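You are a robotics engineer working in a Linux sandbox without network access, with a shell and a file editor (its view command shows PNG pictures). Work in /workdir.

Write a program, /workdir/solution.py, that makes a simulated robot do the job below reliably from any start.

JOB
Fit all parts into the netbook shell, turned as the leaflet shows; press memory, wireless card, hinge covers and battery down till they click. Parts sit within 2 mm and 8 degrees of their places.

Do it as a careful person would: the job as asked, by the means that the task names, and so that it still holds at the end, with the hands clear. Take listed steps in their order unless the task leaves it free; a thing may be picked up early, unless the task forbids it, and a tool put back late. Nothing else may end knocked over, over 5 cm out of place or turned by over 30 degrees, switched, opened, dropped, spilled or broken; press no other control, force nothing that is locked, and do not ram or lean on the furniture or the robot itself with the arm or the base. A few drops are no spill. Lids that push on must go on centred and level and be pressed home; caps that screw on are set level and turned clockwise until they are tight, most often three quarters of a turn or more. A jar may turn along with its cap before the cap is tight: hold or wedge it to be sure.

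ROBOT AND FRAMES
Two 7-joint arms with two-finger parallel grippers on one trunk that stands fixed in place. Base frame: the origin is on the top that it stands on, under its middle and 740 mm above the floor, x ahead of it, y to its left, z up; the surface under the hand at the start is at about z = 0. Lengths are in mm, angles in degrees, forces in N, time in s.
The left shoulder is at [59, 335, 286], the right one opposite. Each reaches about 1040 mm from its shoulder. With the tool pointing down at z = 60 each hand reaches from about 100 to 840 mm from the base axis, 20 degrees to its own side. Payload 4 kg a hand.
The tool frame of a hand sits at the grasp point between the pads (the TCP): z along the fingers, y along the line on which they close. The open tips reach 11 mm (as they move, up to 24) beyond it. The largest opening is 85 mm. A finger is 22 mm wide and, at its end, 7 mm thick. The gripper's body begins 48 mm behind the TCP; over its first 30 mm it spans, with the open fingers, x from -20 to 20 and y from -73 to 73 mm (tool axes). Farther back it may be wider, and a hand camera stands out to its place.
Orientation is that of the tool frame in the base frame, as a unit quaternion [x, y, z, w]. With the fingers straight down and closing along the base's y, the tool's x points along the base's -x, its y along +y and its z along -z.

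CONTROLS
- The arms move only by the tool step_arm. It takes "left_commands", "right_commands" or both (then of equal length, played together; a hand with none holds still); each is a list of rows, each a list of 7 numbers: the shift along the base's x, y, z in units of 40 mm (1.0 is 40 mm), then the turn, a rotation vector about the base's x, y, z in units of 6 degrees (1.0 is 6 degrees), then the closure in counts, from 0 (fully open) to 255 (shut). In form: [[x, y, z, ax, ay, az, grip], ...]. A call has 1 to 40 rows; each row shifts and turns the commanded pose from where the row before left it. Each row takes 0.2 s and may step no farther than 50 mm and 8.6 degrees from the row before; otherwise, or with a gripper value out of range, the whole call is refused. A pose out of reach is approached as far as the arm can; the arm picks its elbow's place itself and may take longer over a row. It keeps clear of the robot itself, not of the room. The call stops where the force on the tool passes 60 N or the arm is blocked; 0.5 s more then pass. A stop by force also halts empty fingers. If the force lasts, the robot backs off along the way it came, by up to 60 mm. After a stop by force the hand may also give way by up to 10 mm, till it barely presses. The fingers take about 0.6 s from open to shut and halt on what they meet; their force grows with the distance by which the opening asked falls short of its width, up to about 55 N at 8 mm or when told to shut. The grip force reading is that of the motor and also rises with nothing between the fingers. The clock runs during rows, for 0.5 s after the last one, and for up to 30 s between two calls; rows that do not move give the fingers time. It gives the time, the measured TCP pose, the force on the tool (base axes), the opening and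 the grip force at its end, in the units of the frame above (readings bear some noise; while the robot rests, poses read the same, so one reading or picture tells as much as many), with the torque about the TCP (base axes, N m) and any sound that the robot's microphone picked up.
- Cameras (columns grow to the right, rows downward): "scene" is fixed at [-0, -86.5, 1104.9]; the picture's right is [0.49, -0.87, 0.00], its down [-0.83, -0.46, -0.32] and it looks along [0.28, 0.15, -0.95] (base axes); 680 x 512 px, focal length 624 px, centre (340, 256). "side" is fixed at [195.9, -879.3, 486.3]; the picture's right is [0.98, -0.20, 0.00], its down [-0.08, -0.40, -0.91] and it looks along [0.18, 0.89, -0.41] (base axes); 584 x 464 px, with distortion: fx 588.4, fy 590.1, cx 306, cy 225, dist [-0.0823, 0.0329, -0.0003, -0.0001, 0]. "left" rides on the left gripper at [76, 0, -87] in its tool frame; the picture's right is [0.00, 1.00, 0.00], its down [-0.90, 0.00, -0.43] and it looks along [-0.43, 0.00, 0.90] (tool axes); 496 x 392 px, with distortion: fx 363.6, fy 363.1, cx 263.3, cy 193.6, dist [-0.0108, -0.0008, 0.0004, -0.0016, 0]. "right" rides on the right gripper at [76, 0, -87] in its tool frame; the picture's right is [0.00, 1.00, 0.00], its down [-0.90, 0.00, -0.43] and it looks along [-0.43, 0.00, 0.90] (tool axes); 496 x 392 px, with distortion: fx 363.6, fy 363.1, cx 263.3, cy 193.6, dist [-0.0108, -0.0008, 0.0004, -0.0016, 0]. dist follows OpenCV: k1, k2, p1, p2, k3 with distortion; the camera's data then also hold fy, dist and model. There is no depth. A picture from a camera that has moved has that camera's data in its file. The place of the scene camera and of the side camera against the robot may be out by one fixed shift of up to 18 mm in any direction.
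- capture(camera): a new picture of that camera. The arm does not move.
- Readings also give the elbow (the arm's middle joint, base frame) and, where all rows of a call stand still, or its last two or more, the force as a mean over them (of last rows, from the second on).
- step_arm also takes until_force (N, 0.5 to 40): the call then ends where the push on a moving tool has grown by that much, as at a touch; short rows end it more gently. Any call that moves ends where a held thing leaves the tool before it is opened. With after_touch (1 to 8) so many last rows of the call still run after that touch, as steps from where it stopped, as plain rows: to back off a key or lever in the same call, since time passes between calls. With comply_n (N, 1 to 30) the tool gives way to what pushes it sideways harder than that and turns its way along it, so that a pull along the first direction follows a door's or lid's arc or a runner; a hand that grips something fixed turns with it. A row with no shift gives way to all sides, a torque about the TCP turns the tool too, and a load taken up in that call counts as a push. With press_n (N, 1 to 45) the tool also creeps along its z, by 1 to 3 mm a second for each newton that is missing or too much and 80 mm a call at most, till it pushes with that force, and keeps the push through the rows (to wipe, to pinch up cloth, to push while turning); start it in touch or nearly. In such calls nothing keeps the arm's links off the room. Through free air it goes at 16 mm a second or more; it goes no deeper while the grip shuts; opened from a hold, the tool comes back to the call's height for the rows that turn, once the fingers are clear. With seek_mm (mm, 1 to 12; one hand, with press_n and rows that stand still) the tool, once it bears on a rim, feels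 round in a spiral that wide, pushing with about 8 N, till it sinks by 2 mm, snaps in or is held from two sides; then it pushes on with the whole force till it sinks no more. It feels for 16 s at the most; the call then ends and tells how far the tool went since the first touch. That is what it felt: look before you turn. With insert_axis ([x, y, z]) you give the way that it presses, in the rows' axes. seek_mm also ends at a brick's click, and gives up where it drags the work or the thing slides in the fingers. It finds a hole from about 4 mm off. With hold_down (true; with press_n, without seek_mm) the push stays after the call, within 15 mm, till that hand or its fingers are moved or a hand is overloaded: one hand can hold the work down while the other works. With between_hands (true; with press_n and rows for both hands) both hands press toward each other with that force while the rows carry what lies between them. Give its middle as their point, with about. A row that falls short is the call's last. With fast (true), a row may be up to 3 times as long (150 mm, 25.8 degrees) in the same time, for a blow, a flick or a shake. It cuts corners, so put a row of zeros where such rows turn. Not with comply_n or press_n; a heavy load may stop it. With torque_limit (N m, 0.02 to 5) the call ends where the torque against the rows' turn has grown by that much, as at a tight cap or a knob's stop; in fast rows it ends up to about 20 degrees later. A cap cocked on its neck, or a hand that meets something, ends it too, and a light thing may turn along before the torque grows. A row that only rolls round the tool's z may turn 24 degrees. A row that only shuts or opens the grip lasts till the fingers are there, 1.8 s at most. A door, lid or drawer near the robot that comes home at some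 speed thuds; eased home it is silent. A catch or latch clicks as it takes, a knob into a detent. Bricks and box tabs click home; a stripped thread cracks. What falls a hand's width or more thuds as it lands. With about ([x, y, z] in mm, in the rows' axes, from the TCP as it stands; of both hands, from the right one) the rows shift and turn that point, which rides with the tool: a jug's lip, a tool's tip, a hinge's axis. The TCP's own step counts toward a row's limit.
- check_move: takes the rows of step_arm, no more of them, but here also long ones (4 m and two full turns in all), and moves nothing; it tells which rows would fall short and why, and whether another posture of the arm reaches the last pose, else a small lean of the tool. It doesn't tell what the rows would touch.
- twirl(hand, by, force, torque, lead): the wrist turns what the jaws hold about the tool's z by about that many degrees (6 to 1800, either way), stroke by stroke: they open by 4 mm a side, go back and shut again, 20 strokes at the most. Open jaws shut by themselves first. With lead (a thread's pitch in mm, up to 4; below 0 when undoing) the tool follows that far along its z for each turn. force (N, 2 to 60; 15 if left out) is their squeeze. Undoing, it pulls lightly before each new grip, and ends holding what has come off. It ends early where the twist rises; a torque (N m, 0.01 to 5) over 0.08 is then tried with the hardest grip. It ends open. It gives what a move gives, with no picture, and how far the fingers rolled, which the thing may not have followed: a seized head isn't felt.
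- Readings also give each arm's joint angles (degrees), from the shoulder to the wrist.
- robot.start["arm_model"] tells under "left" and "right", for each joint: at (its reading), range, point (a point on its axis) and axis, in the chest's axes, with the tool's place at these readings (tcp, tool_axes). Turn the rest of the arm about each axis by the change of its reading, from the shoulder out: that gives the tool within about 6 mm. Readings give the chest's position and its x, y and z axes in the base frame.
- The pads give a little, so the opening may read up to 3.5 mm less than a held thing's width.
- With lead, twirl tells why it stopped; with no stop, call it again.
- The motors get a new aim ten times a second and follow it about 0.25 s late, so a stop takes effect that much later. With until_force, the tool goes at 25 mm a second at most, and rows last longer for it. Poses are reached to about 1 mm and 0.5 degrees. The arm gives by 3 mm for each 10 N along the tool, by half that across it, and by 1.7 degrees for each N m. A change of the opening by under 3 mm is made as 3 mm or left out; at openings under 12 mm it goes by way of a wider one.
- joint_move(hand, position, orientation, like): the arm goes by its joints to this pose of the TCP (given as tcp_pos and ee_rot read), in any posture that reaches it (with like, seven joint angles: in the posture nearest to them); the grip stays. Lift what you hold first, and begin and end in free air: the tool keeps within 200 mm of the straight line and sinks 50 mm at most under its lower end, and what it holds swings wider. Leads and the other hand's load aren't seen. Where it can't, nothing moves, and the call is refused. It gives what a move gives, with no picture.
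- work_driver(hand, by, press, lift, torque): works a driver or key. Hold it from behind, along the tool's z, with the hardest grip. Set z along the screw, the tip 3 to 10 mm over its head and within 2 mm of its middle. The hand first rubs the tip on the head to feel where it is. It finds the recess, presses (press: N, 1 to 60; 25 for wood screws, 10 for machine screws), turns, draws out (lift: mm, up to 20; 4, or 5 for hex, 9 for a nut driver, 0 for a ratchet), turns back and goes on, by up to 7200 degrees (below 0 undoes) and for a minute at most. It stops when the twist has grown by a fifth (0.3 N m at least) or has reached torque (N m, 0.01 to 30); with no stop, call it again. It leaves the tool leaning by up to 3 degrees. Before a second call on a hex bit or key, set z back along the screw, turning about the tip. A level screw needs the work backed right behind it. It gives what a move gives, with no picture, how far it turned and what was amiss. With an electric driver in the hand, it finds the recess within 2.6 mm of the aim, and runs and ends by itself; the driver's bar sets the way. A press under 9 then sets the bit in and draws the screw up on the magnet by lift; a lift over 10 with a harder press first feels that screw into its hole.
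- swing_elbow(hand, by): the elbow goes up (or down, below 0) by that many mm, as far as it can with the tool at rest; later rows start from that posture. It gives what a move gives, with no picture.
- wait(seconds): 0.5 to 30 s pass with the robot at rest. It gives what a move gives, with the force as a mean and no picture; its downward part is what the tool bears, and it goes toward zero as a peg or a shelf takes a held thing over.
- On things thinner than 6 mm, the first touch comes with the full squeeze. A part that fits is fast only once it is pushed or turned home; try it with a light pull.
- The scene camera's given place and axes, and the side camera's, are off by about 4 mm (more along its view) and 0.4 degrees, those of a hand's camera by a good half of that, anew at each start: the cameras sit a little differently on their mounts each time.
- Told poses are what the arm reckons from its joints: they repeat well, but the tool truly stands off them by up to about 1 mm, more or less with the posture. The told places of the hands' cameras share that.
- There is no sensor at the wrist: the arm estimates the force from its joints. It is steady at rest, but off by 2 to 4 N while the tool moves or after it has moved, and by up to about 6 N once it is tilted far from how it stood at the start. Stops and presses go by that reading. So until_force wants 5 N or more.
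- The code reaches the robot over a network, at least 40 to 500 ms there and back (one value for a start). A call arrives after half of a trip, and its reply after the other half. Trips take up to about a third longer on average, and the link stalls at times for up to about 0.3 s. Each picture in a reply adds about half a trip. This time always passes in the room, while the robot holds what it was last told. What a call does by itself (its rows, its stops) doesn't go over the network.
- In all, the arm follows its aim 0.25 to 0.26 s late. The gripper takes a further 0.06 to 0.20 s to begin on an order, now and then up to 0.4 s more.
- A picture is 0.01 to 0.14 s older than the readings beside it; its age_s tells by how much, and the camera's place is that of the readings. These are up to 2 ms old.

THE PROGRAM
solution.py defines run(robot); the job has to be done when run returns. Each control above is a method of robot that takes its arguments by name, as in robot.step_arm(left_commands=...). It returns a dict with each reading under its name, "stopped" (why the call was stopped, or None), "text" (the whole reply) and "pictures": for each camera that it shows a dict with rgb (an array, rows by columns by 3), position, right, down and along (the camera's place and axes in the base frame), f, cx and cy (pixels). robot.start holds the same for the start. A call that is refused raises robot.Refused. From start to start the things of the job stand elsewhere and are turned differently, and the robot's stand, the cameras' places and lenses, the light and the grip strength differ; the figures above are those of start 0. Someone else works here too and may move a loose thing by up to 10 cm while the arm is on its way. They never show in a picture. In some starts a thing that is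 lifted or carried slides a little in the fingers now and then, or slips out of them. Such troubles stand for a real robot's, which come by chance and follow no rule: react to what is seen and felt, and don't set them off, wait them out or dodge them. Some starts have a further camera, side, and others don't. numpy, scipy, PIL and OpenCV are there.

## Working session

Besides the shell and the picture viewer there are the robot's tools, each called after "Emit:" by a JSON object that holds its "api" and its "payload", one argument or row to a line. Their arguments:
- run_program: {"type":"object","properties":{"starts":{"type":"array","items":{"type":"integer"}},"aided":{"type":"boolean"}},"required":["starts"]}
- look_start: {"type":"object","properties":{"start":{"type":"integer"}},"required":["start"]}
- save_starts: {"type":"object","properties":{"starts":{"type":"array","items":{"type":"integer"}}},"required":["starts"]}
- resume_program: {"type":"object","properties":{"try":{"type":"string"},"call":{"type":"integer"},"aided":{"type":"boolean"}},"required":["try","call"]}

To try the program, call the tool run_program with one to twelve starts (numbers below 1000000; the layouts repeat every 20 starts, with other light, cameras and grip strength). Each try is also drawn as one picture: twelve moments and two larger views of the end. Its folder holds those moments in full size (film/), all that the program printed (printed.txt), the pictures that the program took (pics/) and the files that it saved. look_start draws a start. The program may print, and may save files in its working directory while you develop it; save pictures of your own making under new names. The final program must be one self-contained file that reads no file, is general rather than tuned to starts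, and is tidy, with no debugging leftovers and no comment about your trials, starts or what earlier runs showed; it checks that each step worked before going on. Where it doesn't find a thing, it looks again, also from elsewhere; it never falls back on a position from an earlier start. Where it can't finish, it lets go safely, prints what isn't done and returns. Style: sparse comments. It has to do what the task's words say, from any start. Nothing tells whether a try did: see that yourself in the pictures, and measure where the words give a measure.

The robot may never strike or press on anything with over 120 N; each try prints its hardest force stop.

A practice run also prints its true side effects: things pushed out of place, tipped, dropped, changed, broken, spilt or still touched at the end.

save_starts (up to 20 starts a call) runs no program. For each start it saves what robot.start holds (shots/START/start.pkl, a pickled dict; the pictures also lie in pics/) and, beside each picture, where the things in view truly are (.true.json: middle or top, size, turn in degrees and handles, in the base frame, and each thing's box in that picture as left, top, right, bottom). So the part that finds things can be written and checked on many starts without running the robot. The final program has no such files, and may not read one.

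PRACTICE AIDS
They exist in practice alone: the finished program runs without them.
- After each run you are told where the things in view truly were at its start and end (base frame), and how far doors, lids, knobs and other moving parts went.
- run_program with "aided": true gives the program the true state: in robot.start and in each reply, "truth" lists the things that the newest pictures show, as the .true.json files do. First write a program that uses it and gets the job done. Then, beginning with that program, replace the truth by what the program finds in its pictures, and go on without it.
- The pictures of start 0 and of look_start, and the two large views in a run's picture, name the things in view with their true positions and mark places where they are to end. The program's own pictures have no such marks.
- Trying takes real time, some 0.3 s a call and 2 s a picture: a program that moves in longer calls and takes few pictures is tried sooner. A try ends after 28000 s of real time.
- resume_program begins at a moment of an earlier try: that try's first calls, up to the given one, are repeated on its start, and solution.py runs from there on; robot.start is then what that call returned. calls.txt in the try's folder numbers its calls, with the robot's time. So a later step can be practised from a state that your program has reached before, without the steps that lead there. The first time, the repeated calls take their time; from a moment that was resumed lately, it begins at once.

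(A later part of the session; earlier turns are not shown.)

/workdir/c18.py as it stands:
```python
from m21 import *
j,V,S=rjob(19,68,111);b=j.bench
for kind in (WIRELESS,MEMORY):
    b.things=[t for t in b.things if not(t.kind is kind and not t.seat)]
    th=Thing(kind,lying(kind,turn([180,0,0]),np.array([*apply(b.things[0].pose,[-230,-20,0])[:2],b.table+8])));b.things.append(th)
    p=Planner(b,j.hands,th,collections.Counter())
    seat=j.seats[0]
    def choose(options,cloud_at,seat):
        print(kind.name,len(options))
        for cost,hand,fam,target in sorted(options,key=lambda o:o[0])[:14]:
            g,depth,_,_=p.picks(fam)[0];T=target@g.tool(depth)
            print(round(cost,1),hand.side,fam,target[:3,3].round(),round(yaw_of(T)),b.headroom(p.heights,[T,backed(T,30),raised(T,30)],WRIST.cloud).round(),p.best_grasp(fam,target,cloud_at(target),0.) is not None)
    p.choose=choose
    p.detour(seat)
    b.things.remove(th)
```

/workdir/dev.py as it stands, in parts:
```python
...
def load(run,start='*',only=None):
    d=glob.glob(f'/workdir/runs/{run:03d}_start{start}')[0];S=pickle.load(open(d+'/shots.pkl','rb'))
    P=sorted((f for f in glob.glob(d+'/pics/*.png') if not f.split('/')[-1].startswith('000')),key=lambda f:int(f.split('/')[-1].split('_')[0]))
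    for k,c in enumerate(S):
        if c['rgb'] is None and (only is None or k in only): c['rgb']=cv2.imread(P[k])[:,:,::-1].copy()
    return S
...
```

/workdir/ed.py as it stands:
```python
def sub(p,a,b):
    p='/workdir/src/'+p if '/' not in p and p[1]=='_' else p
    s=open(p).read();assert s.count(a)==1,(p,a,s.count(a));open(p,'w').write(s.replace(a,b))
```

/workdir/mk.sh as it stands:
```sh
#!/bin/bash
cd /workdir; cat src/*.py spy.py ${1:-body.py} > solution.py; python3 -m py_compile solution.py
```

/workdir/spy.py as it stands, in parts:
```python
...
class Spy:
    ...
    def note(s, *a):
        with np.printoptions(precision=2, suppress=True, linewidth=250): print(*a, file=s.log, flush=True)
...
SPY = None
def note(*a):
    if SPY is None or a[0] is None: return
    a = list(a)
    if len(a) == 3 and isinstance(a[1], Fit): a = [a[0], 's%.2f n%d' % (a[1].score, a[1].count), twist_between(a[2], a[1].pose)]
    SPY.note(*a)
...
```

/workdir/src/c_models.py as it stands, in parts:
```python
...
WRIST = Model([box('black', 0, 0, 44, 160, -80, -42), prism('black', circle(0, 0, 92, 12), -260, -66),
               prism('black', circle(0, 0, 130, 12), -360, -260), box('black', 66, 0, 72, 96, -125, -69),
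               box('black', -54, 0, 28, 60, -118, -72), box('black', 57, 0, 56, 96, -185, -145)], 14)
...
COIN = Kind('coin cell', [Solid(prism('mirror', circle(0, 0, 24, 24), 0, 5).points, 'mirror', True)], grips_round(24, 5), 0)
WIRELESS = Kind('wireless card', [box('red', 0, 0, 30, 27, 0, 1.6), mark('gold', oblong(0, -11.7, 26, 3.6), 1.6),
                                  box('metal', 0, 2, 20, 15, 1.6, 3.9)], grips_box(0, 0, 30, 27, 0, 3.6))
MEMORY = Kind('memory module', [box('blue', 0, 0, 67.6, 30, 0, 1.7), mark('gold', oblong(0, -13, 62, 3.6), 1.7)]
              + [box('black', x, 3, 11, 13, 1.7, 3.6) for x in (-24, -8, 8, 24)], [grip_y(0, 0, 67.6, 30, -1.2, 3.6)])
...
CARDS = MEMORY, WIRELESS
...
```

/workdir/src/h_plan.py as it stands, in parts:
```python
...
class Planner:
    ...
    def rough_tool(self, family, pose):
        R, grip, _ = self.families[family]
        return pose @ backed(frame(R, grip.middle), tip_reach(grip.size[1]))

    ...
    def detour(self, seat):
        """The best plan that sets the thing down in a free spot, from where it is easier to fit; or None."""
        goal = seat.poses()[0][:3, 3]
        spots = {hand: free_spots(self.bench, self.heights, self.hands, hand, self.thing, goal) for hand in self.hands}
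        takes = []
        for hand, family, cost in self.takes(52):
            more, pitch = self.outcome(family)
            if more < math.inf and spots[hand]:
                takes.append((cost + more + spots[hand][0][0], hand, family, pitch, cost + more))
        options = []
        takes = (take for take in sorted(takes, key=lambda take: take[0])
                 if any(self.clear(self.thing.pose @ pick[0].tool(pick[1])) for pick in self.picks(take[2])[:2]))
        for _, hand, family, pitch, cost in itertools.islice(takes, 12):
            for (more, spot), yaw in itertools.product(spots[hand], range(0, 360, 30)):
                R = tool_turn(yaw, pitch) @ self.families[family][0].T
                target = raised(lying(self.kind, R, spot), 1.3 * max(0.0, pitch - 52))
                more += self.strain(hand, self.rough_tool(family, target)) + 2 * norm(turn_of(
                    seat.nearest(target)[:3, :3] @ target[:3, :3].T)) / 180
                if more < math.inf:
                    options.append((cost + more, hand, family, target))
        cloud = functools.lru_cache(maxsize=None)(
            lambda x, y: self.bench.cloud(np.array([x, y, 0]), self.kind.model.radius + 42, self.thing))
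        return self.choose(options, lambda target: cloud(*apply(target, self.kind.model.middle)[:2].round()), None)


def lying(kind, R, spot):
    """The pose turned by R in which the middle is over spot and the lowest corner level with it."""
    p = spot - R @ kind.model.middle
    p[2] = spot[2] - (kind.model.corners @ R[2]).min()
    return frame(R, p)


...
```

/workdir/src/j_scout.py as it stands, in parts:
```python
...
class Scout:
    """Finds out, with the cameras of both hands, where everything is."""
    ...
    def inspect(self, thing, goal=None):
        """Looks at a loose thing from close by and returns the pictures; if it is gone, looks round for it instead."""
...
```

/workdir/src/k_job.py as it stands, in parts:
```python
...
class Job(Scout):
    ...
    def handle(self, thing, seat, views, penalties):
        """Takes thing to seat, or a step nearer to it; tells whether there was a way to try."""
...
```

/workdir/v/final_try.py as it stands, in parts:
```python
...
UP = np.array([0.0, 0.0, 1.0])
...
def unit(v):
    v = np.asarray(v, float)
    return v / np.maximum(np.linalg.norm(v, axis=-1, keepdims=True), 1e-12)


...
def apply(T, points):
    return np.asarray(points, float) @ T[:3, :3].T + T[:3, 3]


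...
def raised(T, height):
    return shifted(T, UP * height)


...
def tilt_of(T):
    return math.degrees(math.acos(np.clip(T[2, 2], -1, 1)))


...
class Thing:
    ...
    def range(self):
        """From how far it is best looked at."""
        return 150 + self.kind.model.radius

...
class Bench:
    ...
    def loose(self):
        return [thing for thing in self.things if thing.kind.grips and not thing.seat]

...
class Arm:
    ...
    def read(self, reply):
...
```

```bash
cd /workdir && export OMP_NUM_THREADS=1 OPENBLAS_NUM_THREADS=1 && python3 - <<'E'
from ed import sub
sub('h_plan.py',"""                target = raised(lying(self.kind, R, spot), 1.3 * max(0.0, pitch - 52))
""","""                target = lying(self.kind, R, spot)
                if pitch > 50:
                    lowest = apply(self.rough_tool(family, target), WRIST.cloud)[:, 2].min()
                    target = raised(target, max(0.0, spot[2] + 17 - lowest))
""")
E
python3 c18.py; python3 c17.py; cat body_drop.py; cat spy.py; cat body.py
```

```text
wireless card 22
47.8 right 45 [224. 192.  51.] -30 [ -2. -41.  28.] False
48.5 left 45 [  79. -118.   43.] 0 [-13.   3.  17.] False
48.7 left 45 [399. 173.  51.] 30 [ -788. -1076.  -758.] False
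48.7 right 45 [219. 122.  51.] -30 [  8. -31.  38.] False
48.7 right 45 [ 84. 112.  43.] 0 [-13.  13.  17.] False
48.8 left 45 [ 418. -201.   51.] 60 [-141. -140. -111.] False
48.8 left 45 [ 209. -162.   51.] 30 [ -3. -10.  27.] False
49.0 left 45 [398. 171.  51.] -90 [ 8. 20. 38.] False
49.0 left 45 [ 416. -202.   51.] 180 [ 5.  8. 35.] False
49.1 right 45 [ 418. -204.   51.] -60 [  16. -136.   46.] False
49.3 right 45 [ 418. -201.   51.] 90 [ 5. 17. 35.] False
49.5 right 45 [219. 122.  51.] 0 [ -76. -126.  -46.] False
50.2 left 13 [  79. -118.   43.] 0 [-9.  4. 21.] False
50.3 left 45 [ 416. -203.   51.] -150 [-577. -576. -547.] False
memory module 5
49.2 left 13 [ 418. -201.   51.] 60 [-126. -125.  -96.] False
49.5 left 13 [  79. -118.   43.] 0 [ 2. 28. 32.] True
49.5 left 13 [ 209. -207.   51.] 30 [12. -2. 42.] True
50.0 left 13 [ 416. -202.   51.] 180 [15. 23. 45.] True
51.0 left 13 [ 416. -203.   51.] -150 [-563. -561. -533.] False
[303.85 -98.43  16.51] 90.00008505426159 None
 without speaker 3.6 ('right', 443, np.float64(22.8), 11, 1.7, (array([ 418., -205.,   10.]), 23), 34, 34) | its own ('left', 0, np.float64(3.4), 20, 4.0, (array([ 208., -162.,    8.]), 0), 0, 0)
 without flash drive 8.0 None | its own ('left', 96, np.float64(5.1), 39, 4.0, (array([  78., -118.,   -0.]), 0), 0, 0)
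 without port board 0.3 None | its own ('left', 0, np.float64(3.5), 16, 4.0, (array([ 208., -162.,    8.]), 0), 0, 0)
(18, 68, 'wireless card') 177 None 0.9
   on the mat ('left', 12, np.float64(51.0), 30, 4.0, (array([  69., -132.,   42.]), 68), 45, 67)
(18, 71, 'wireless card') 163 ('right', 12, np.float64(47.0), 30, 4.0, (array([ 448., -261.,   50.]), 68), 31, 67) 0.6
   on the mat None
(19, 75, 'wireless card') 135 ('right', 9, np.float64(39.6), 30, 4.0, (array([487.,  13.,  50.]), 34), 35, 68) 0.6
   on the mat None
import traceback
class Dropper(Spy):
    """dev only: lets go of a carried part now and then, to practise the recovery"""
    def __init__(s, robot):
        super().__init__(robot)
        s.rng = np.random.default_rng(int(abs(robot.start['left_tcp_pos'][0]) * 10) + int(robot.start['pictures']['scene']['rgb'].sum() % 9973))
        s.fate = {}
    def step_arm(s, **kw):
        call = Spy.__getattr__(s, 'step_arm')
        side = 'left' if 'left_commands' in kw else 'right'
        hand = s.job and next(h for h in s.job.hands if h.side == side)
        rows = kw[side + '_commands']
        if hand and hand.held and len(kw) == 1 and len(rows) > 2 and any(any(r[:6]) for r in rows):
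            t = hand.held
            if t not in s.fate:
                p = 0.6 if t.kind in (MEMORY, WIRELESS, COIN) else 0.3
                s.fate[t] = (s.rng.choice([0, 1, 1, 1]) if s.rng.random() < p else -1)
            if s.fate[t] == 0:
                k = int(s.rng.integers(1, len(rows)))
                g = rows[0][6]
                s.note('DROP', t.kind.name)
                r = call(**{side + '_commands': rows[:k] + [r[:6] + [max(0, g - 45)] for r in (rows[k:k + 1] + [[0.0] * 7] * 3)]})
                s.fate[t] = -1
                r = dict(call(**{side + '_commands': [[0.0] * 6 + [g]]}))
                r['stopped'] = 'the held thing left the tool'
                return r
            s.fate[t] -= 1
        return call(**kw)
real_run = run
def run(robot):
    global SPY
    SPY = Dropper(robot); real_run(SPY); SPY.save()

import pickle, time
class Spy:
    """dev only: logs calls and keeps pictures"""
    def __init__(s, robot):
        s.r = robot; s.start = robot.start; s.Refused = robot.Refused; s.shots = []; s.n = 0; s.tag = ''; s.job = None; s.last = robot.start
        s.log = open('log.txt', 'w'); s.t0 = time.time()
    def note(s, *a):
        with np.printoptions(precision=2, suppress=True, linewidth=250): print(*a, file=s.log, flush=True)
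    def save(s): pickle.dump(s.shots, open('shots.pkl', 'wb'))
    def __getattr__(s, name):
        def call(**kw):
            s.n += 1
            try: r = getattr(s.r, name)(**kw)
            except s.Refused as e:
                s.note('  #%d %s REFUSED %s' % (s.n, name, e)); raise
            if name == 'capture':
                h = kw['camera']; c = dict(r['pictures'][h]); c['rgb'] = None
                if s.job: c.update(things=[(t.kind.name, t.pose, bool(t.seat)) for t in s.job.bench.things], cal={a.side: (a.mount, a.gain) for a in s.job.hands}, shift={a.side: a.shift for a in s.job.hands}, hold=[(a.held.kind.name, a.hold) for a in s.job.hands if a.held], table=s.job.bench.table, joints={a.side: a.joints for a in s.job.hands})
                c.update(tag=s.tag, hand=h, n=s.n, truth=r.get('truth'), width=s.last.get(h + '_grip_width'))
                s.shots.append(c); len(s.shots) % 20 or s.save(); s.note('  #%d pic %d %s %s' % (s.n, len(s.shots) - 1, h, s.tag))
            elif name == 'check_move': s.note('  #%d check' % s.n, r['text'].replace('\n', ' | ')[:400])
            else:
                s.last = r; h = kw.get('hand') or ('left' if 'left_commands' in kw else 'right')
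                extra = [l for l in r['text'].split('\n') if not l.startswith(('left_', 'right_', 'chest', 't:', 'left joints', 'right joints'))]
                rows = kw.get(h + '_commands', [])
                s.note('  #%d t%.0f %s %s' % (s.n, r['t'], name[:4], h[0]), len(rows), 'g%s' % (rows[-1][6] if rows else ''), r[h + '_tcp_pos'], 'F', r[h + '_force'], 'w', r[h + '_grip_width'], r[h + '_finger_force'],
                       'q', [round(q) for q in r[h + '_joint angles']], {k: v for k, v in kw.items() if 'commands' not in k} or '', extra or '')
            return r
        return call
SPY = None
def note(*a):
    if SPY is None or a[0] is None: return
    a = list(a)
    if len(a) == 3 and isinstance(a[1], Fit): a = [a[0], 's%.2f n%d' % (a[1].score, a[1].count), twist_between(a[2], a[1].pose)]
    SPY.note(*a)
def tag(t):
    if SPY: setattr(SPY, 'job' if isinstance(t, Job) else 'tag', t)
import traceback
real_run = run
def run(robot):
    global SPY
    SPY = Spy(robot); real_run(SPY); SPY.save()
```

```bash
cd /workdir && export OMP_NUM_THREADS=1 OPENBLAS_NUM_THREADS=1 && sed -i 's/spot\[2\] + 17 - lowest/spot[2] + 28 - lowest/' src/h_plan.py && python3 c18.py; python3 c17.py; cat v/t22_a.txt v/t22_b.txt
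```

```text
wireless card 26
47.8 right 45 [224. 192.  62.] -30 [  9. -30.  39.] False
48.5 left 45 [  79. -118.   54.] 0 [-2. 14. 28.] False
48.6 left 45 [399. 173.  62.] 30 [ -777. -1065.  -747.] False
48.7 right 45 [219. 122.  62.] -30 [ 19. -20.  49.] False
48.7 right 45 [ 84. 112.  54.] 0 [-2. 24. 28.] False
48.7 left 45 [ 418. -201.   62.] 60 [-130. -129. -100.] False
48.8 left 45 [ 209. -162.   62.] 30 [ 8.  1. 38.] False
48.9 left 45 [398. 174.  62.] 60 [   9. -129.   39.] False
49.0 left 45 [398. 171.  62.] -90 [19. 31. 49.] True
49.0 left 45 [ 416. -202.   62.] 180 [16. 19. 46.] True
49.1 right 45 [ 418. -204.   62.] -60 [  27. -125.   57.] False
49.2 right 45 [ 418. -201.   62.] 90 [16. 28. 46.] True
49.4 right 45 [219. 122.  62.] 0 [ -65. -115.  -35.] False
50.2 left 13 [  79. -118.   54.] 0 [ 2. 15. 32.] False
memory module 6
49.2 left 13 [ 418. -201.   62.] 60 [-115. -114.  -85.] False
49.5 left 13 [ 209. -207.   62.] 30 [23.  9. 53.] True
49.5 left 13 [  79. -118.   54.] 0 [13. 39. 43.] True
50.0 left 13 [ 416. -202.   62.] 180 [26. 34. 56.] True
50.9 left 13 [ 416. -203.   62.] -150 [-552. -550. -522.] False
52.8 left 13 [  78. -116.   54.] 60 [-38. -26.  -8.] False
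[303.85 -98.43  16.51] 90.00008505426159 None
 without speaker 3.6 ('right', 443, np.float64(22.8), 11, 1.7, (array([ 418., -205.,   10.]), 23), 34, 34) | its own ('left', 0, np.float64(3.4), 20, 4.0, (array([ 208., -162.,    8.]), 0), 0, 0)
 without flash drive 8.0 None | its own ('left', 96, np.float64(5.1), 39, 4.0, (array([  78., -118.,   -0.]), 0), 0, 0)
 without port board 0.3 None | its own ('left', 0, np.float64(3.5), 16, 4.0, (array([ 208., -162.,    8.]), 0), 0, 0)
(18, 68, 'wireless card') 177 ('left', 109, np.float64(49.8), 27, 2.5, (array([  69., -132.,   54.]), 79), 31, 67) 0.5
   on the mat ('left', 12, np.float64(51.0), 30, 4.0, (array([  69., -132.,   53.]), 68), 45, 67)
(18, 71, 'wireless card') 163 ('right', 12, np.float64(47.0), 30, 4.0, (array([ 448., -261.,   61.]), 68), 31, 67) 0.6
   on the mat None
(19, 75, 'wireless card') 135 ('right', 9, np.float64(39.5), 30, 4.0, (array([487.,  13.,  61.]), 34), 35, 68) 0.6
   on the mat None
40 missing [] ['hinge 14', 'new hinge 14'] | hull ['hinge 27'] 96s
41 missing [] [] | hull ['main board 26'] 129s
11 missing [] [] | hull ['battery 110', 'main board 20'] 101s
13 missing [] [] | hull ['battery 110', 'main board 18'] 135s
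```

```bash
cd /workdir && cat src/j_scout.py
```

```text
# ---------------------------------------------------------------- looking round

class Stuck(Exception):
    """The job can't go on."""


class Scout:
    """Finds out, with the cameras of both hands, where everything is."""

    def __init__(self, robot):
        self.hands = [Hand(robot, side) for side in ('left', 'right')]
        self.bench = Bench([(hand.shoulder, 47, 700) for hand in self.hands] + STAND_POSTS)
        for hand, other in zip(self.hands, self.hands[::-1]):
            hand.bench, hand.other = self.bench, other
        self.shell = Seat(SHELL, None, 0, 0, 0, 0)
        self.seats = leaflet_seats(self.shell)
        self.surveyed = False

    def use(self, hand):
        hand.other.park()
        return hand

    def glance(self, point, distance, seen=(), side=None, goal=None):
        """A picture of point by the hand that has it easiest, and would go on to goal most easily."""
        efforts = {}
        for hand in self.hands:
            spans = [norm(p + UP * hand.wrist - hand.shoulder) for p in (point, goal) if p is not None]
            efforts[hand] = (next(hand.viewpoints(point, distance, seen, side), [math.inf])[0] + 2 * hand.parked
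                             + sum(max(0, span - 640) + max(0, 340 - span) for span in spans) / 30)
        for hand in sorted(self.hands, key=efforts.get):
            view = self.use(hand).glance(point, distance, seen, side) if efforts[hand] < math.inf else None
            if view:
                return view
        return None

    def find_shell(self):
        views = []
        for inward in (20, 70, -30, 110):
            tag('first')
            views += filter(None, [hand.peek(inward) for hand in self.hands])
            fit = fit_shell(guess_shell(self.bench, views), views)
            note('guess', fit.score, fit.pose[:3, 3], yaw_of(fit.pose))
            if fit.score > 0.3:
                self.bench.place_wall(fit.pose)
                tag('over')
                view = self.glance(fit.pose[:3, 3], 420, side=UP)
                if view:
                    views.append(view)
                    fit = fit_shell(guess_shell(self.bench, [view]), [view])
                    note('over', fit.score, fit.pose[:3, 3], yaw_of(fit.pose))
                    if fit.score > 0.42:
                        return fit.pose, views
        raise Stuck('the shell is not to be seen')

    def sweep(self, columns=(-330, -110, 110, 330), rows=(-250, -60, 120), distance=420):
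        """Pictures from above of a grid of places round the shell."""
        places = apply(self.shell.thing.pose, [[x, y, 0] for x in columns for y in rows])
        views = []
        tag('survey')
        for hand in sorted(self.hands, key=lambda hand: hand.parked):
            own = [p for p in places if hand is min(self.hands, key=lambda arm: abs(norm((p - arm.shoulder)[:2]) - 400))]
            while own:
                own.sort(key=lambda p: -norm(p - hand.pose[:3, 3]))
                views.append(self.use(hand).glance(own.pop(), distance, side=UP))
        return [view for view in views if view]

    def adjust(self, views):
        """Brings the pictures in line with what is known of their cameras by now."""
        for hand in self.hands:
            own = [view for view in views if view.side == hand.side]
            hand.gain = white_balance(own)
            for view in own:
                view.adjust(hand.mount, hand.gain, hand.shift)

    def chart(self, views):
        bench = self.bench
        ramp = bench.leaflet = leaflet_ramp(bench, views, self.shell.thing.pose)
        bench.hull = np.maximum(bench.barred, np.where(ramp > 0, ramp, carved(bench, views, worktops=ramp.any())))

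    def chart_near(self, thing, views):
        """Renews the map of low unknown things round thing."""
        bench, ground = self.bench, self.bench.ground(self.bench.grid)
        near = np.linalg.norm(bench.grid - thing.middle[:2], axis=-1) < thing.kind.model.radius + 40
        near &= ndimage.maximum_filter(bench.hull, 5) < bench.table + 45
        near &= sum(view.open.take(view.find(np.dstack([bench.grid, ground]))) for view in views) >= 2
        bench.hull = np.where(near, np.minimum(carved(bench, views, 300), ground + 20), bench.hull)

    def register(self):
        """Calibrates both cameras on the shell, and shifts the arms' frames till they agree on its place."""
        shell, views, places = self.shell.thing, [], {}
        for hand in sorted(self.hands, key=lambda hand: hand.parked):
            seen = []
            tag('calib')
            for _ in range(4):
                seen += filter(None, [self.use(hand).glance(shell.middle, 290, seen)])
            if seen:
                hand.mount, shell.pose = calibrate(seen, shell.pose)
                places[hand] = shell.pose[:3, 3]
            views += seen
        for hand, place in places.items():
            shell.pose = frame(shell.pose[:3, :3], np.mean(list(places.values()), 0))
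            hand.shift_frame(shell.pose[:3, 3] - place)
            note('shift', hand.side, hand.shift)
        return views

    def survey(self):
        bench = self.bench
        pose, views = self.find_shell()
        shell = self.shell.thing = Thing(SHELL, pose)
        bench.things = [shell]
        views += self.sweep()
        self.adjust(views)
        mat = Thing(MAT, find_mat(bench, views, pose))
        bench.things.append(mat)
        self.chart(views)
        views += self.register()
        bench.table = shell.pose[2, 3] - MAT_THICKNESS
        self.adjust(views)
        mat.pose = find_mat(bench, views, shell.pose)
        detect(bench, [seat.kind for seat in self.seats] + [STRIP, STRIP, PAD], views)
        self.chart(views)
        self.surveyed = True

    def missing(self):
        """The kinds of the parts that are neither seated nor known to lie anywhere."""
        wanted = collections.Counter(seat.kind for seat in self.seats if not seat.thing)
        return list((wanted - collections.Counter(thing.kind for thing in self.bench.loose())).elements())

    def views_of(self, point, distance, count, goal=None):
        views = []
        for _ in range(count):
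            views += filter(None, [self.glance(point, distance, views, goal=goal)])
        return views

    def look_round(self, point):
        """Looks for missing parts round point, and takes off the map what is no longer there."""
        bench = self.bench
        tag('near')
        views = self.views_of(point, 320, 3)
        detect(bench, self.missing(), views)
        bench.hull = np.maximum.reduce([bench.barred, bench.leaflet, np.minimum(bench.hull, carved(bench, views, 400))])

    def refit(self, thing, views, spreads, slack, pose=None, prior=None):
        pose = thing.pose if pose is None else pose
        screens = self.bench.screens(thing.kind, pose, [thing], [thing.seat.on.thing] if thing.seat else [])
        return fit_edges(thing.kind.model, pose, views, spreads, slack, screens, prior)

    def touch_up(self, thing, views):
        """Refits a loose thing that is about where it is thought to be, keeping its tilt; returns the score."""
        fit = self.refit(thing, views, (3, 1.5, 1), stiffness_in(thing.pose, thing.middle, (1.2, 1.2, 1, 0.2, 0.2, 2)))
        note('touch up ' + thing.kind.name, fit, thing.pose)
        if fit.score > 0.35:
            thing.pose = fit.pose
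        return fit.score

    def study(self, thing, views):
        """The best account of a loose thing in these pictures, be it as another part of the same colour."""
        bench = self.bench
        bench.things.remove(thing)
        for view in views:
            view.puzzle(bench.things)
        found = sightings(bench, thing.kind, thing.middle, 4, views, 10, [thing.pose])[:1]
        if found[0].quality < 1.1:
            for kind in dict.fromkeys(seat.kind for seat in self.seats if not seat.thing):
                if kind is not thing.kind and kind.stuff == thing.kind.stuff:
                    found += [rival for rival in sightings(bench, kind, thing.middle, 5, views, 10)[:1] if rival.quality > 0.9]
        bench.things.append(thing)
        return max(found, key=lambda sighting: sighting.merit)

    def orient(self, thing, views):
        """Looks at a block's sides until its signs show which way up it is. If all are plain, the sign is
        taken to be underneath, unless the seat has just refused it that way up."""
        kind, least = thing.kind, thing.kind.signs[0].least
        poses = [thing.pose @ T for T in kind.twins()]
        sides = [(T, T[:3, :3] @ sign.normal) for T in poses for sign in kind.signs]
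        for T, side in sorted(sides, key=lambda pair: -pair[1][2])[:4]:
            plain = all((contrast(kind, pose, views) or 0) < least for pose in poses)
            if plain and side[2] > -0.45 and contrast(kind, T, views) is None:
                views += filter(None, [self.glance(thing.middle, thing.range, side=side)])
        contrasts = [contrast(kind, T, views) for T in poses]
        note('signs', contrasts)
        unseen = -1 if thing.refused else least
        scores = [unseen - 0.01 * (1 - T[2, 2]) if value is None else value for T, value in zip(poses, contrasts)]
        thing.pose, thing.refused = poses[np.argmax(scores)], False
        self.touch_up(thing, views)

    def inspect(self, thing, goal=None):
        """Looks at a loose thing from close by and returns the pictures; if it is gone, looks round for it instead."""
        bench = self.bench
        tag('inspect ' + thing.kind.name)
        views = self.views_of(thing.middle, thing.range, 3, goal)
        best = self.study(thing, views) if views else None
        note('study', thing.kind.name, len(views), best and (best.kind.name, best.middle, round(tilt_of(best.pose)), 'c%.2f e%.2f q%.2f' % (best.colours, best.edges, best.quality)))
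        if not best or (best.quality < 0.75 and best.quality + 2 * best.edges < 1.45):
            bench.things.remove(thing)
            bench.mistaken.append((thing.kind, thing.middle))
            self.look_round(thing.middle)
            return []
        thing.kind, thing.pose, thing.studied = best.kind, best.pose, True
        if thing.kind.signs:
            self.orient(thing, views)
        for other in bench.loose():
            if other is not thing and norm(other.middle - thing.middle) < other.kind.model.radius + thing.kind.model.radius + 25:
                self.touch_up(other, views)
        self.chart_near(thing, views)
        return views

    def search(self, kind):
        """Looks for a part that is missing: among its look-alikes, then everywhere, then everywhere more closely."""
        bench = self.bench
        note('SEARCH', kind.name)
        for thing in bench.loose():
            if kind in self.missing() and thing.kind.stuff == kind.stuff and not thing.studied:
                self.inspect(thing)
        for grid in ((), (range(-400, 401, 160), (-320, -170, -20, 130), 280)):
            if kind in self.missing():
                views = self.sweep(*grid)
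                detect(bench, self.missing(), views)
                if kind in self.missing():
                    for thing in bench.loose():
                        bench.things.remove(thing)
                    detect(bench, self.missing(), views)
```

```bash
cd /workdir && python3 - <<'E'
t=open('body_drop.py').read()
t=t.replace("real_run = run\n","""def flip_cards(job):
    SPY.off = True
    for kind in CARDS:
        if SPY.rng.random() < 0.4: continue
        for _ in range(3):
            th = next((t for t in job.bench.loose() if t.kind is kind), None)
            views = th and job.inspect(th)
            if not views: continue
            if tilt_of(th.pose) > 150:
                note('FLIPPED', kind.name); break
            kind.rests = unit([-UP])
            try: note('FLIP', kind.name, job.handle(th, job.seats[0], views, collections.Counter()))
            finally: kind.rests = unit([UP])
    SPY.off = False
plain_survey = Scout.survey
def flip_survey(job):
    plain_survey(job); flip_cards(job)
Job.survey = flip_survey
real_run = run
""").replace("if hand and hand.held and len(kw)","if not s.off and hand and hand.held and len(kw)").replace("        s.fate = {}\n","        s.fate = {}; s.off = False\n").replace("p = 0.6 if t.kind in (MEMORY, WIRELESS, COIN) else 0.3","p = 0.25")
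open('body_flip.py','w').write(t)
E
sleep 560; cat v/t22_a.txt v/t22_b.txt
```

```text
40 missing [] ['hinge 14', 'new hinge 14'] | hull ['hinge 27'] 96s
41 missing [] [] | hull ['main board 26'] 129s
42 missing [] [] | hull ['main board 28'] 102s
43 missing [] [] | hull ['port board 23'] 79s
44 missing [] ['hinge 15', 'new hinge 15'] | hull ['hinge 17'] 80s
45 missing [] ['memory module 4', 'new memory module 4'] | hull ['battery 285', 'main board 20'] 85s
46 missing [] [] | hull ['main board 32'] 87s
47 missing [] [] | hull ['port board 16'] 86s
48 missing [] [] | hull ['main board 32'] 85s
11 missing [] [] | hull ['battery 110', 'main board 20'] 101s
13 missing [] [] | hull ['battery 110', 'main board 18'] 135s
21 missing [] [] | hull ['main board 24', 'heat sink 24'] 80s
23 missing [] [] | hull ['main board 20', 'port board 28'] 76s
29 missing [] [] | hull ['charging inlet 28', 'drive buffer 28'] 95s
32 missing [] [] | hull ['main board 23', 'speaker 125'] 88s
34 missing [] [] | hull ['main board 28'] 91s
36 missing [] [] | hull [] 89s
```

```bash
cd /workdir && export OMP_NUM_THREADS=1 OPENBLAS_NUM_THREADS=1 && for s in 40 44; do grep -n "study hinge\|FILL hinge\|SEARCH" runs/017_start$s/log.txt | head; python3 - <<E
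import json,glob
t=json.load(open(glob.glob('shots/%d/pics/*scene*.true.json'%($s%20))[0]))
for x in (t['things'] if isinstance(t,dict) else t):
    if 'hinge' in str(x.get('name')): print({k:v for k,v in x.items() if k!='box'})
E
done; cat src/i_search.py
```

```text
1041:==== FILL hinge
1053:study hinge 3 ('hinge', array([482.6 ,   7.58,  14.88]), 32, 'c0.66 e0.46 q1.08')
1088:study hinge 3 ('hinge', array([ 228.71, -191.69,   17.55]), 0, 'c0.85 e0.67 q1.52')
1166:==== FILL hinge
1178:study hinge 3 ('hinge', array([ 274.07, -278.31,   17.18]), 0, 'c0.88 e0.72 q1.60')
1231:==== FILL hinge cover
1244:study hinge cover 3 ('hinge cover', array([115.87, 122.33,   8.56]), 0, 'c0.59 e0.64 q1.24')
1312:==== FILL hinge cover
1328:study hinge cover 3 ('hinge cover', array([ 139.4 , -292.94,    8.18]), 0, 'c0.74 e0.67 q1.41')
{'name': 'lid hinge', 'centre': [483.0, 7.0, 14.0], 'size': [24.0, 36.0, 18.0], 'yaw': 2.0, 'tilt': 34, 'foot_top_z': [0.0, 29.0]}
{'name': 'lid hinge', 'centre': [274.0, -279.0, 17.0], 'size': [24.0, 36.0, 18.0], 'yaw': 80.0, 'tilt': 0, 'foot_top_z': [8.0, 26.0]}
1246:==== FILL hinge
1259:study hinge 3 ('hinge', array([ 527.25, -187.89,   -0.17]), 156, 'c0.61 e0.44 q0.91')
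1280:study hinge 3 ('hinge', array([ 533.71, -187.79,   14.35]), 24, 'c0.66 e0.55 q1.16')
1341:==== FILL hinge
1351:study hinge 3 ('hinge', array([ 322.74, -368.89,   17.  ]), 0, 'c0.87 e0.63 q1.49')
1396:==== FILL hinge cover
1408:study hinge cover 3 ('hinge cover', array([ 294.42, -228.28,   16.73]), 0, 'c0.72 e0.63 q1.34')
1461:==== FILL hinge cover
1475:study hinge cover 3 ('hinge cover', array([ 269.84, -398.95,   16.64]), 0, 'c0.70 e0.53 q1.21')
{'name': 'lid hinge', 'centre': [534.0, -188.0, 14.0], 'size': [24.0, 36.0, 18.0], 'yaw': -10.0, 'tilt': 25, 'foot_top_z': [0.0, 29.0]}
{'name': 'lid hinge', 'centre': [323.0, -369.0, 17.0], 'size': [24.0, 36.0, 18.0], 'yaw': 108.0, 'tilt': 0, 'foot_top_z': [8.0, 26.0]}


# ---------------------------------------------------------------- finding parts

class Sighting:
    """A guess at a thing, with how well its colours and its edges agree with the pictures."""

    def __init__(self, kind, pose, edges, views, gap):
        self.kind, self.pose, self.edges, self.views = kind, pose, edges, views
        rest, fall = kind.resting(pose[2, :3])
        self.oddness = (0.04 * (fall > 0.5) + 0.05 * (rest[2] < 0.9) + 0.04 * np.clip(-gap - 3, 0, 5)
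                        + 0.03 * np.clip(gap - 2.5, 0, 5) * (kind.model.size[2] > 7))
        self.middle = apply(self.pose, kind.model.middle)
        self.judge()

    def judge(self):
        model = self.kind.model
        gained, area = colour_match(model, self.pose[None], self.views, 1500)
        self.colours = gained[0] / max(area[0], 1.0)
        spill = []
        for view in self.views:
            wide = max(4, round(4 * view.f[0] / norm(self.middle - view.camera[:3, 3])))
            at = np.flatnonzero(view.silhouette(model, self.pose, wide) & ~view.silhouette(model, self.pose, 1) & view.open)
            spill += list(np.maximum(view.news(self.kind.stuff, at), 0) * ~view.litter.take(at))
        self.spill = np.mean(spill or [0])
        self.quality = self.colours + self.edges - 1.5 * self.spill - self.oddness
        self.merit = (self.quality - 0.4 * (len(self.views) < 2)) * (area[0] / len(self.views)) ** 0.2


def colour_match(model, poses, views, most):
    """Per pose: the area in which the model accounts for the pictures better than what is known, and its whole area."""
    step = max(1, len(model.skin) // most)
    points = np.c_[model.skin, np.ones(len(model.skin))][::step].T.astype(np.float32)
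    faces = (model.normals * model.areas[:, None] * step)[::step].T.astype(np.float32)
    gained, area = np.zeros(len(poses)), np.zeros(len(poses))
    for view in views:
        A = (inv(view.camera) @ poses).astype(np.float32)
        to_eye = -unit(np.einsum('njk,nj->nk', A[:, :3, :3], A[:, :3, 3])).astype(np.float32)
        at = view.index(*(A[:, k] @ points for k in range(3)))
        weight = np.maximum(to_eye @ faces, 0) * view.open.take(at)
        gained += (weight * view.news(model.skin_stuffs[::step], at)).sum(1)
        area += weight.sum(1)
    return gained, area


def edge_match(model, poses, views, most):
    """Per pose: the share of the model's edges along which the pictures have edges too."""
    step = max(1, len(model.edge_points) // most)
    points = np.c_[model.edge_points, np.ones(len(model.edge_points))][::step].T
    gained, length = np.zeros(len(poses)), np.zeros(len(poses))
    for view in views:
        A = inv(view.camera) @ poses
        (x, y, z), (dx, dy, dz) = ([A[:, k, :len(p)] @ p for k in range(3)] for p in (points, model.edge_ways[::step].T))
        along, at = dx - dz * x / z + 1j * (dy - dz * y / z), view.index(x, y, z)
        facing = np.einsum('njk,nj->nk', A[:, :3, :3], A[:, :3, 3]) @ model.sides[::step].transpose(1, 2, 0) < 0
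        shown = facing.any(0) & view.open.take(at)
        gained += (shown * np.maximum(-(view.grain.take(at) * along.conj() ** 2).real, 0)).sum(1)
        length += (shown * np.abs(along) ** 2).sum(1)
    return gained / np.maximum(length, 1)


def poses_from(model, rests, states, table):
    """A state is x, y, the lowest corner's height, the yaw, the tilt about x and y, and the number of the rest."""
    rests = np.array([turn_onto(rest, UP) for rest in rests])[states[:, 6].astype(int)]
    tilts, yaws = (Rotation.from_rotvec(v, degrees=True) for v in (states[:, [4, 5, 5]] * [1, 1, 0], np.outer(states[:, 3], UP)))
    poses = np.tile(np.eye(4), (len(states), 1, 1))
    poses[:, :3, :3] = R = (tilts * yaws).as_matrix() @ rests
    poses[:, :2, 3] = states[:, :2] - (R @ model.middle)[:, :2]
    poses[:, 2, 3] = table + states[:, 2] - (R[:, 2] @ model.corners.T).min(1)
    return poses


def rough_poses(bench, kind, spot, spread, views, keen):
    """Poses near spot whose colours match well: half of them lying flat, half tilted, on each of the kind's rests.
    A keen search tries more poses, heeds the edges too, and reckons with a card that has tumbled."""
    model, rng, tries = kind.model, bench.rng, 14
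    n, kept, rounds = (1500, 16, 16) if keen else (500, 6, 11)
    rests = np.vstack([np.eye(3), -np.eye(3)]) if keen and kind in CARDS else kind.rests
    tilt = 7 if model.radius > 45 else 20 if keen else 16
    lowest = bench.ground(circle(*spot[:2], 2 * (model.radius + spread))).min() - bench.table

    def match(states, most):
        poses = poses_from(model, rests, states.reshape(-1, 7), bench.table)
        gained, area = colour_match(model, poses, views, 120 if keen else most)
        return gained / np.maximum(area, 1) + 3 * edge_match(model, poses, views, 120) if keen else gained

    groups = np.array(list(itertools.product(range(len(rests)), (0, 1))))
    rest, tilted = np.repeat(groups, n, 0).T
    N = len(rest)
    states = np.c_[rng.normal(spot[:2], spread, (N, 2)), rng.choice([0, 8, 8, 15], N).clip(lowest), rng.uniform(0, 360, N),
                   rng.normal(0, tilt, (N, 2)) * tilted[:, None], rest]
    best = np.concatenate([np.argsort(-match(states[k:k + n], 120))[:kept] + k for k in range(0, N, n)])
    states, tilted = states[best], tilted[best]
    for scale in np.geomspace(1, 0.1, rounds):
        steps = rng.normal(0, scale, (len(states), tries, 7)) * [spread / 2 + 1, spread / 2 + 1, 4, 14, tilt / 2, tilt / 2, 0]
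        steps *= rng.random(steps.shape) < 0.6
        steps[:, :, 4:6] *= tilted[:, None, None]
        steps[:, 0] = 0
        trials = states[:, None] + steps
        trials[..., 2] = np.clip(trials[..., 2], max(0, lowest - 2), 32)
        trials[..., 4:6] = np.clip(trials[..., 4:6], -40, 40)
        scores = match(trials, 260).reshape(-1, tries)
        states, scores = trials[np.arange(len(states)), scores.argmax(1)], scores.max(1)
    poses, found = poses_from(model, rests, states, bench.table), []
    leading = (scores.reshape(-1, kept) == scores.reshape(-1, kept).max(1, keepdims=True)).ravel()
    for k in np.lexsort([-scores, ~(leading | keen)]):
        if len(found) < 10 and scores[k] > 0.7 * scores.max() and not any(
                tilted[k] == t and kind.apart(poses[k], T) < 2.5 + model.radius / 12 for T, t in found):
            found.append((poses[k], tilted[k]))
    return found


def best_views(views, spot, radius, most=4):
    """The views that show spot best, from sides that differ."""
    shown = {view: view.shows(spot, radius) for view in views}
    left, chosen = [view for view in views if shown[view] > 0.5], []

    def cost(view):
        way = spot - view.camera[:3, 3]
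        alike = [max(0.0, 1 - norm(unit(way) - unit(spot - other.camera[:3, 3])) / 0.4) for other in chosen]
        return norm(way) / 300 + 2 * unit(way)[2] + sum(alike) - 4 * shown[view]

    while left and len(chosen) < most:
        chosen.append(min(left, key=cost))
        left.remove(chosen[-1])
    return chosen


def sightings(bench, kind, spot, spread, views, most, guesses=()):
    """The likely poses of a thing of this kind near spot, best first. Where the best is doubtful, a keen search follows."""
    fits, starts = [], [(T, True) for T in guesses]
    for keen in (False, True):
        for T, tilted in starts + rough_poses(bench, kind, spot, spread, views, keen)[:most]:
            slack = stiffness_in(T, apply(T, kind.model.middle), (3, 3, 3, *[8 if tilted else 0.02] * 2, 8))
            fits.append(fit_edges(kind.model, T, views, (5, 3, 1.5, 1)[kind.model.radius < 30:], slack, bench.screens(kind, T)))
        length = max([1] + [fit.count for fit in fits])
        found = sorted((Sighting(kind, fit.pose, 0.3 + (fit.score - 0.3) * fit.count / length, views, bench.gap_under(kind, fit.pose))
                        for fit in fits), key=lambda sighting: -sighting.quality)
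        if not (found and kind.grips and 0.35 < found[0].quality < 0.95 and found[0].edges < 0.48):
            break
        spot, starts = found[0].middle, []
    return found


def contrast(kind, pose, views):
    """How plainly the views show a block's signs if it has this pose, or None if none of them faces a camera."""
    found = []
    for sign, view in itertools.product(kind.signs, views):
        dark, light = apply(pose, sign.dark), apply(pose, sign.light)
        facing = unit(view.camera[:3, 3] - dark[0]) @ pose[:3, :3] @ sign.normal
        if facing > 0.33 and view.open.take(view.find(light)).all():
            dark, light = (sample(view.image, view.project(points)[None])[0].mean(-1) for points in (dark, light))
            ratios = np.sort(np.log((light + 5) / (dark + 5)))
            found.append((ratios[len(ratios) // 4:len(ratios) - len(ratios) // 4].mean(), facing ** 2))
    return np.average([value for value, _ in found], weights=[weight for _, weight in found]) if found else None


def likely_spots(bench, kind, views, count):
    """Places where the views show unaccounted colours in about the amounts that this kind has."""
    model = kind.model
    areas = np.bincount(model.skin_stuffs, model.areas * np.maximum(model.normals[:, 2], 0))
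    stuffs = np.flatnonzero(areas > 0.04 * areas.sum())
    points = np.dstack([bench.grid, np.full(bench.SHAPE, bench.table + 6 + 0.7 * model.high[2])])
    news, seen = np.zeros((len(stuffs) + 1, *bench.SHAPE)), np.zeros(bench.SHAPE)
    for view in views:
        at = view.find(points)
        shown = view.open.take(at)
        weight = unit(points[shown] - view.camera[:3, 3])[:, 2] ** 6
        news[:, shown] += weight * np.vstack([np.maximum(view.news(stuffs[:, None], at[shown]), 0), view.known.take(at[shown])])
        seen[shown] += weight
    news /= seen + 0.2
    side = 2 * round(max(model.size[:2]) / 2 / bench.CELL) + 1
    inner, outer = (ndimage.uniform_filter(news, (1, n, n)) * (n * bench.CELL) ** 2 for n in (side, side + 6))
    clear = (outer - inner)[-1] / (((side + 6) ** 2 - side ** 2) * bench.CELL ** 2)
    score = np.minimum(inner[:-1], areas[stuffs, None, None]).sum(0) / areas[stuffs].sum() * clear ** 2
    score = ndimage.uniform_filter(score, max(1, side // 3)) * (np.maximum(bench.leaflet, bench.barred) < 20)
    spots = []
    while len(spots) < count and score.max() > 0.03:
        spots.append(points[np.unravel_index(score.argmax(), score.shape)])
        score[np.linalg.norm(points - spots[-1], axis=-1) < 0.8 * model.radius + 9] = 0
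    return spots


def detect(bench, wanted, views):
    """Adds to the bench as many of the wanted kinds as the views show, the big ones first."""
    wanted = list(wanted)
    for least in (60, 25, 0):
        kinds = list(dict.fromkeys(kind for kind in wanted if kind.model.radius > least))
        if not kinds:
            continue
        for view in views:
            view.puzzle(bench.things)
        found = []
        for kind in kinds:
            for spot in likely_spots(bench, kind, views, wanted.count(kind) + 5):
                chosen = best_views(views, spot, 0.8 * kind.model.radius + 5)
                if chosen:
                    found += sightings(bench, kind, spot, 3 + kind.model.radius / 7, chosen, 6)[:1]
        while found:
            best = max(found, key=lambda sighting: sighting.merit)
            found.remove(best)
            good = best.kind in wanted and best.quality > 0.6 and best.colours > 0.15 and sum(
                kind is best.kind and norm(spot - best.middle) < 15 for kind, spot in bench.mistaken) < 2
            note('  seen' if good else '  not' if best.colours > 0.1 else None, best.kind.name, best.middle, 'c%.2f e%.2f s%.2f q%.2f' % (best.colours, best.edges, best.spill, best.quality), len(best.views))
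            if good:
                wanted.remove(best.kind)
                bench.things.append(Thing(best.kind, best.pose))
                rivals = [s for s in found if norm(s.middle - best.middle) < s.kind.model.radius + best.kind.model.radius]
                for view in {view for rival in rivals for view in rival.views}:
                    view.puzzle(bench.things)
                for rival in rivals:
                    rival.judge()
        wanted = [kind for kind in wanted if kind not in kinds]


# ---------------------------------------------------------------- finding out where the room is free

def see_through(view, bench, worktops=False):
    """The pixels that show only the table and known things, or else the grey worktops next to it."""
    view.account(bench.things)
    strange = view.known < 0.72
    per_mm = view.f[0] / (view.camera[2, 3] - bench.table)
    if worktops:
        grey = (cv2.medianBlur(LIKENESS[STUFFS.index('worktop')][view.code], 5) > 0.6).astype(np.uint8)
        strange &= cv2.morphologyEx(grey, cv2.MORPH_OPEN, disc(round(12 * per_mm))) == 0
    for thing in bench.things:
        if thing.kind is not MAT:
            strange &= ~view.silhouette(thing.kind.model, thing.pose, round(2.5 * per_mm))
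    strange = cv2.morphologyEx(strange.astype(np.uint8), cv2.MORPH_OPEN, disc(round(3.2 * per_mm)))
    return (cv2.morphologyEx(strange, cv2.MORPH_CLOSE, disc(5)) == 0) & view.open


def carved(bench, views, reach=700, worktops=False):
    """Per cell: the height up to which something unknown may stand on it."""
    ground = bench.ground(bench.grid).ravel()
    places, hull = bench.grid.reshape(-1, 2), np.full(ground.shape, UNSEEN)
    for view in views:
        clear = see_through(view, bench, worktops)
        cells = np.flatnonzero(np.linalg.norm(places - view.camera[:2, 3], axis=1) < reach)
        for level in np.r_[0:40:4, 40:UNSEEN:12]:
            cells = cells[hull[cells] > ground[cells] + level]
            free = cells[clear.take(view.find(np.c_[places[cells], ground[cells] + level]))]
            hull[free] = ground[free] + level if level else bench.table
    return hull.reshape(bench.SHAPE)


def leaflet_ramp(bench, views, shell):
    """The heights of the leaflet that leans back behind the shell, or 0; views from the side would look under it."""
    def foot(x, y):
        return (np.abs(x) < 210) & (y > 0) & (y < 30), (np.abs(x) < 245) & (y > -25) & (y < 30) & ((y < 0) | (np.abs(x) > 220))

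    strange = mosaic(bench, views, 0.0, lambda view: 1.0 - 2.0 * see_through(view, bench))
    strange[np.linalg.norm(bench.grid - apply(shell, [0, 200, 0])[:2], axis=-1) > 400] = 0
    score, guess = best_match(bench, strange, foot, yaw_of(shell) + np.arange(-16, 17, 2))
    if score < 1.0:
        return np.zeros(bench.SHAPE)
    fit = fit_edges(LEAFLET, guess, views, (8, 4, 2), (8, 8, 0.1, 1, 0.1, 3), own_fingers)
    note('leaflet', score, fit.score, twist_between(shell, guess)[[0, 1, 5]], twist_between(shell, fit.pose))
    x, y = np.moveaxis((bench.grid - fit.pose[:2, 3]) @ fit.pose[:2, :2], -1, 0)
    return np.where((np.abs(x) < LEAFLET.high[0] + 5) & (y > -6) & (y < 300), np.clip(8 + 2.1 * y, 5, UNSEEN), 0)
```

```bash
cd /workdir && sleep 100; cat v/t22_a.txt v/t22_b.txt | tail -12 | cut -c1-150; pgrep -f t22.py; ./mk.sh body_flip.py && mkdir -p old/m20 && cp src/*.py old/m20/
```

```text
48 missing [] [] | hull ['main board 32'] 85s
49 missing [] [] | hull [] 75s
11 missing [] [] | hull ['battery 110', 'main board 20'] 101s
13 missing [] [] | hull ['battery 110', 'main board 18'] 135s
21 missing [] [] | hull ['main board 24', 'heat sink 24'] 80s
23 missing [] [] | hull ['main board 20', 'port board 28'] 76s
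29 missing [] [] | hull ['charging inlet 28', 'drive buffer 28'] 95s
32 missing [] [] | hull ['main board 23', 'speaker 125'] 88s
34 missing [] [] | hull ['main board 28'] 91s
36 missing [] [] | hull [] 89s
37 missing [] [] | hull [] 79s
38 missing [] ['memory module 5', 'new memory module 5'] | hull [] 75s
```

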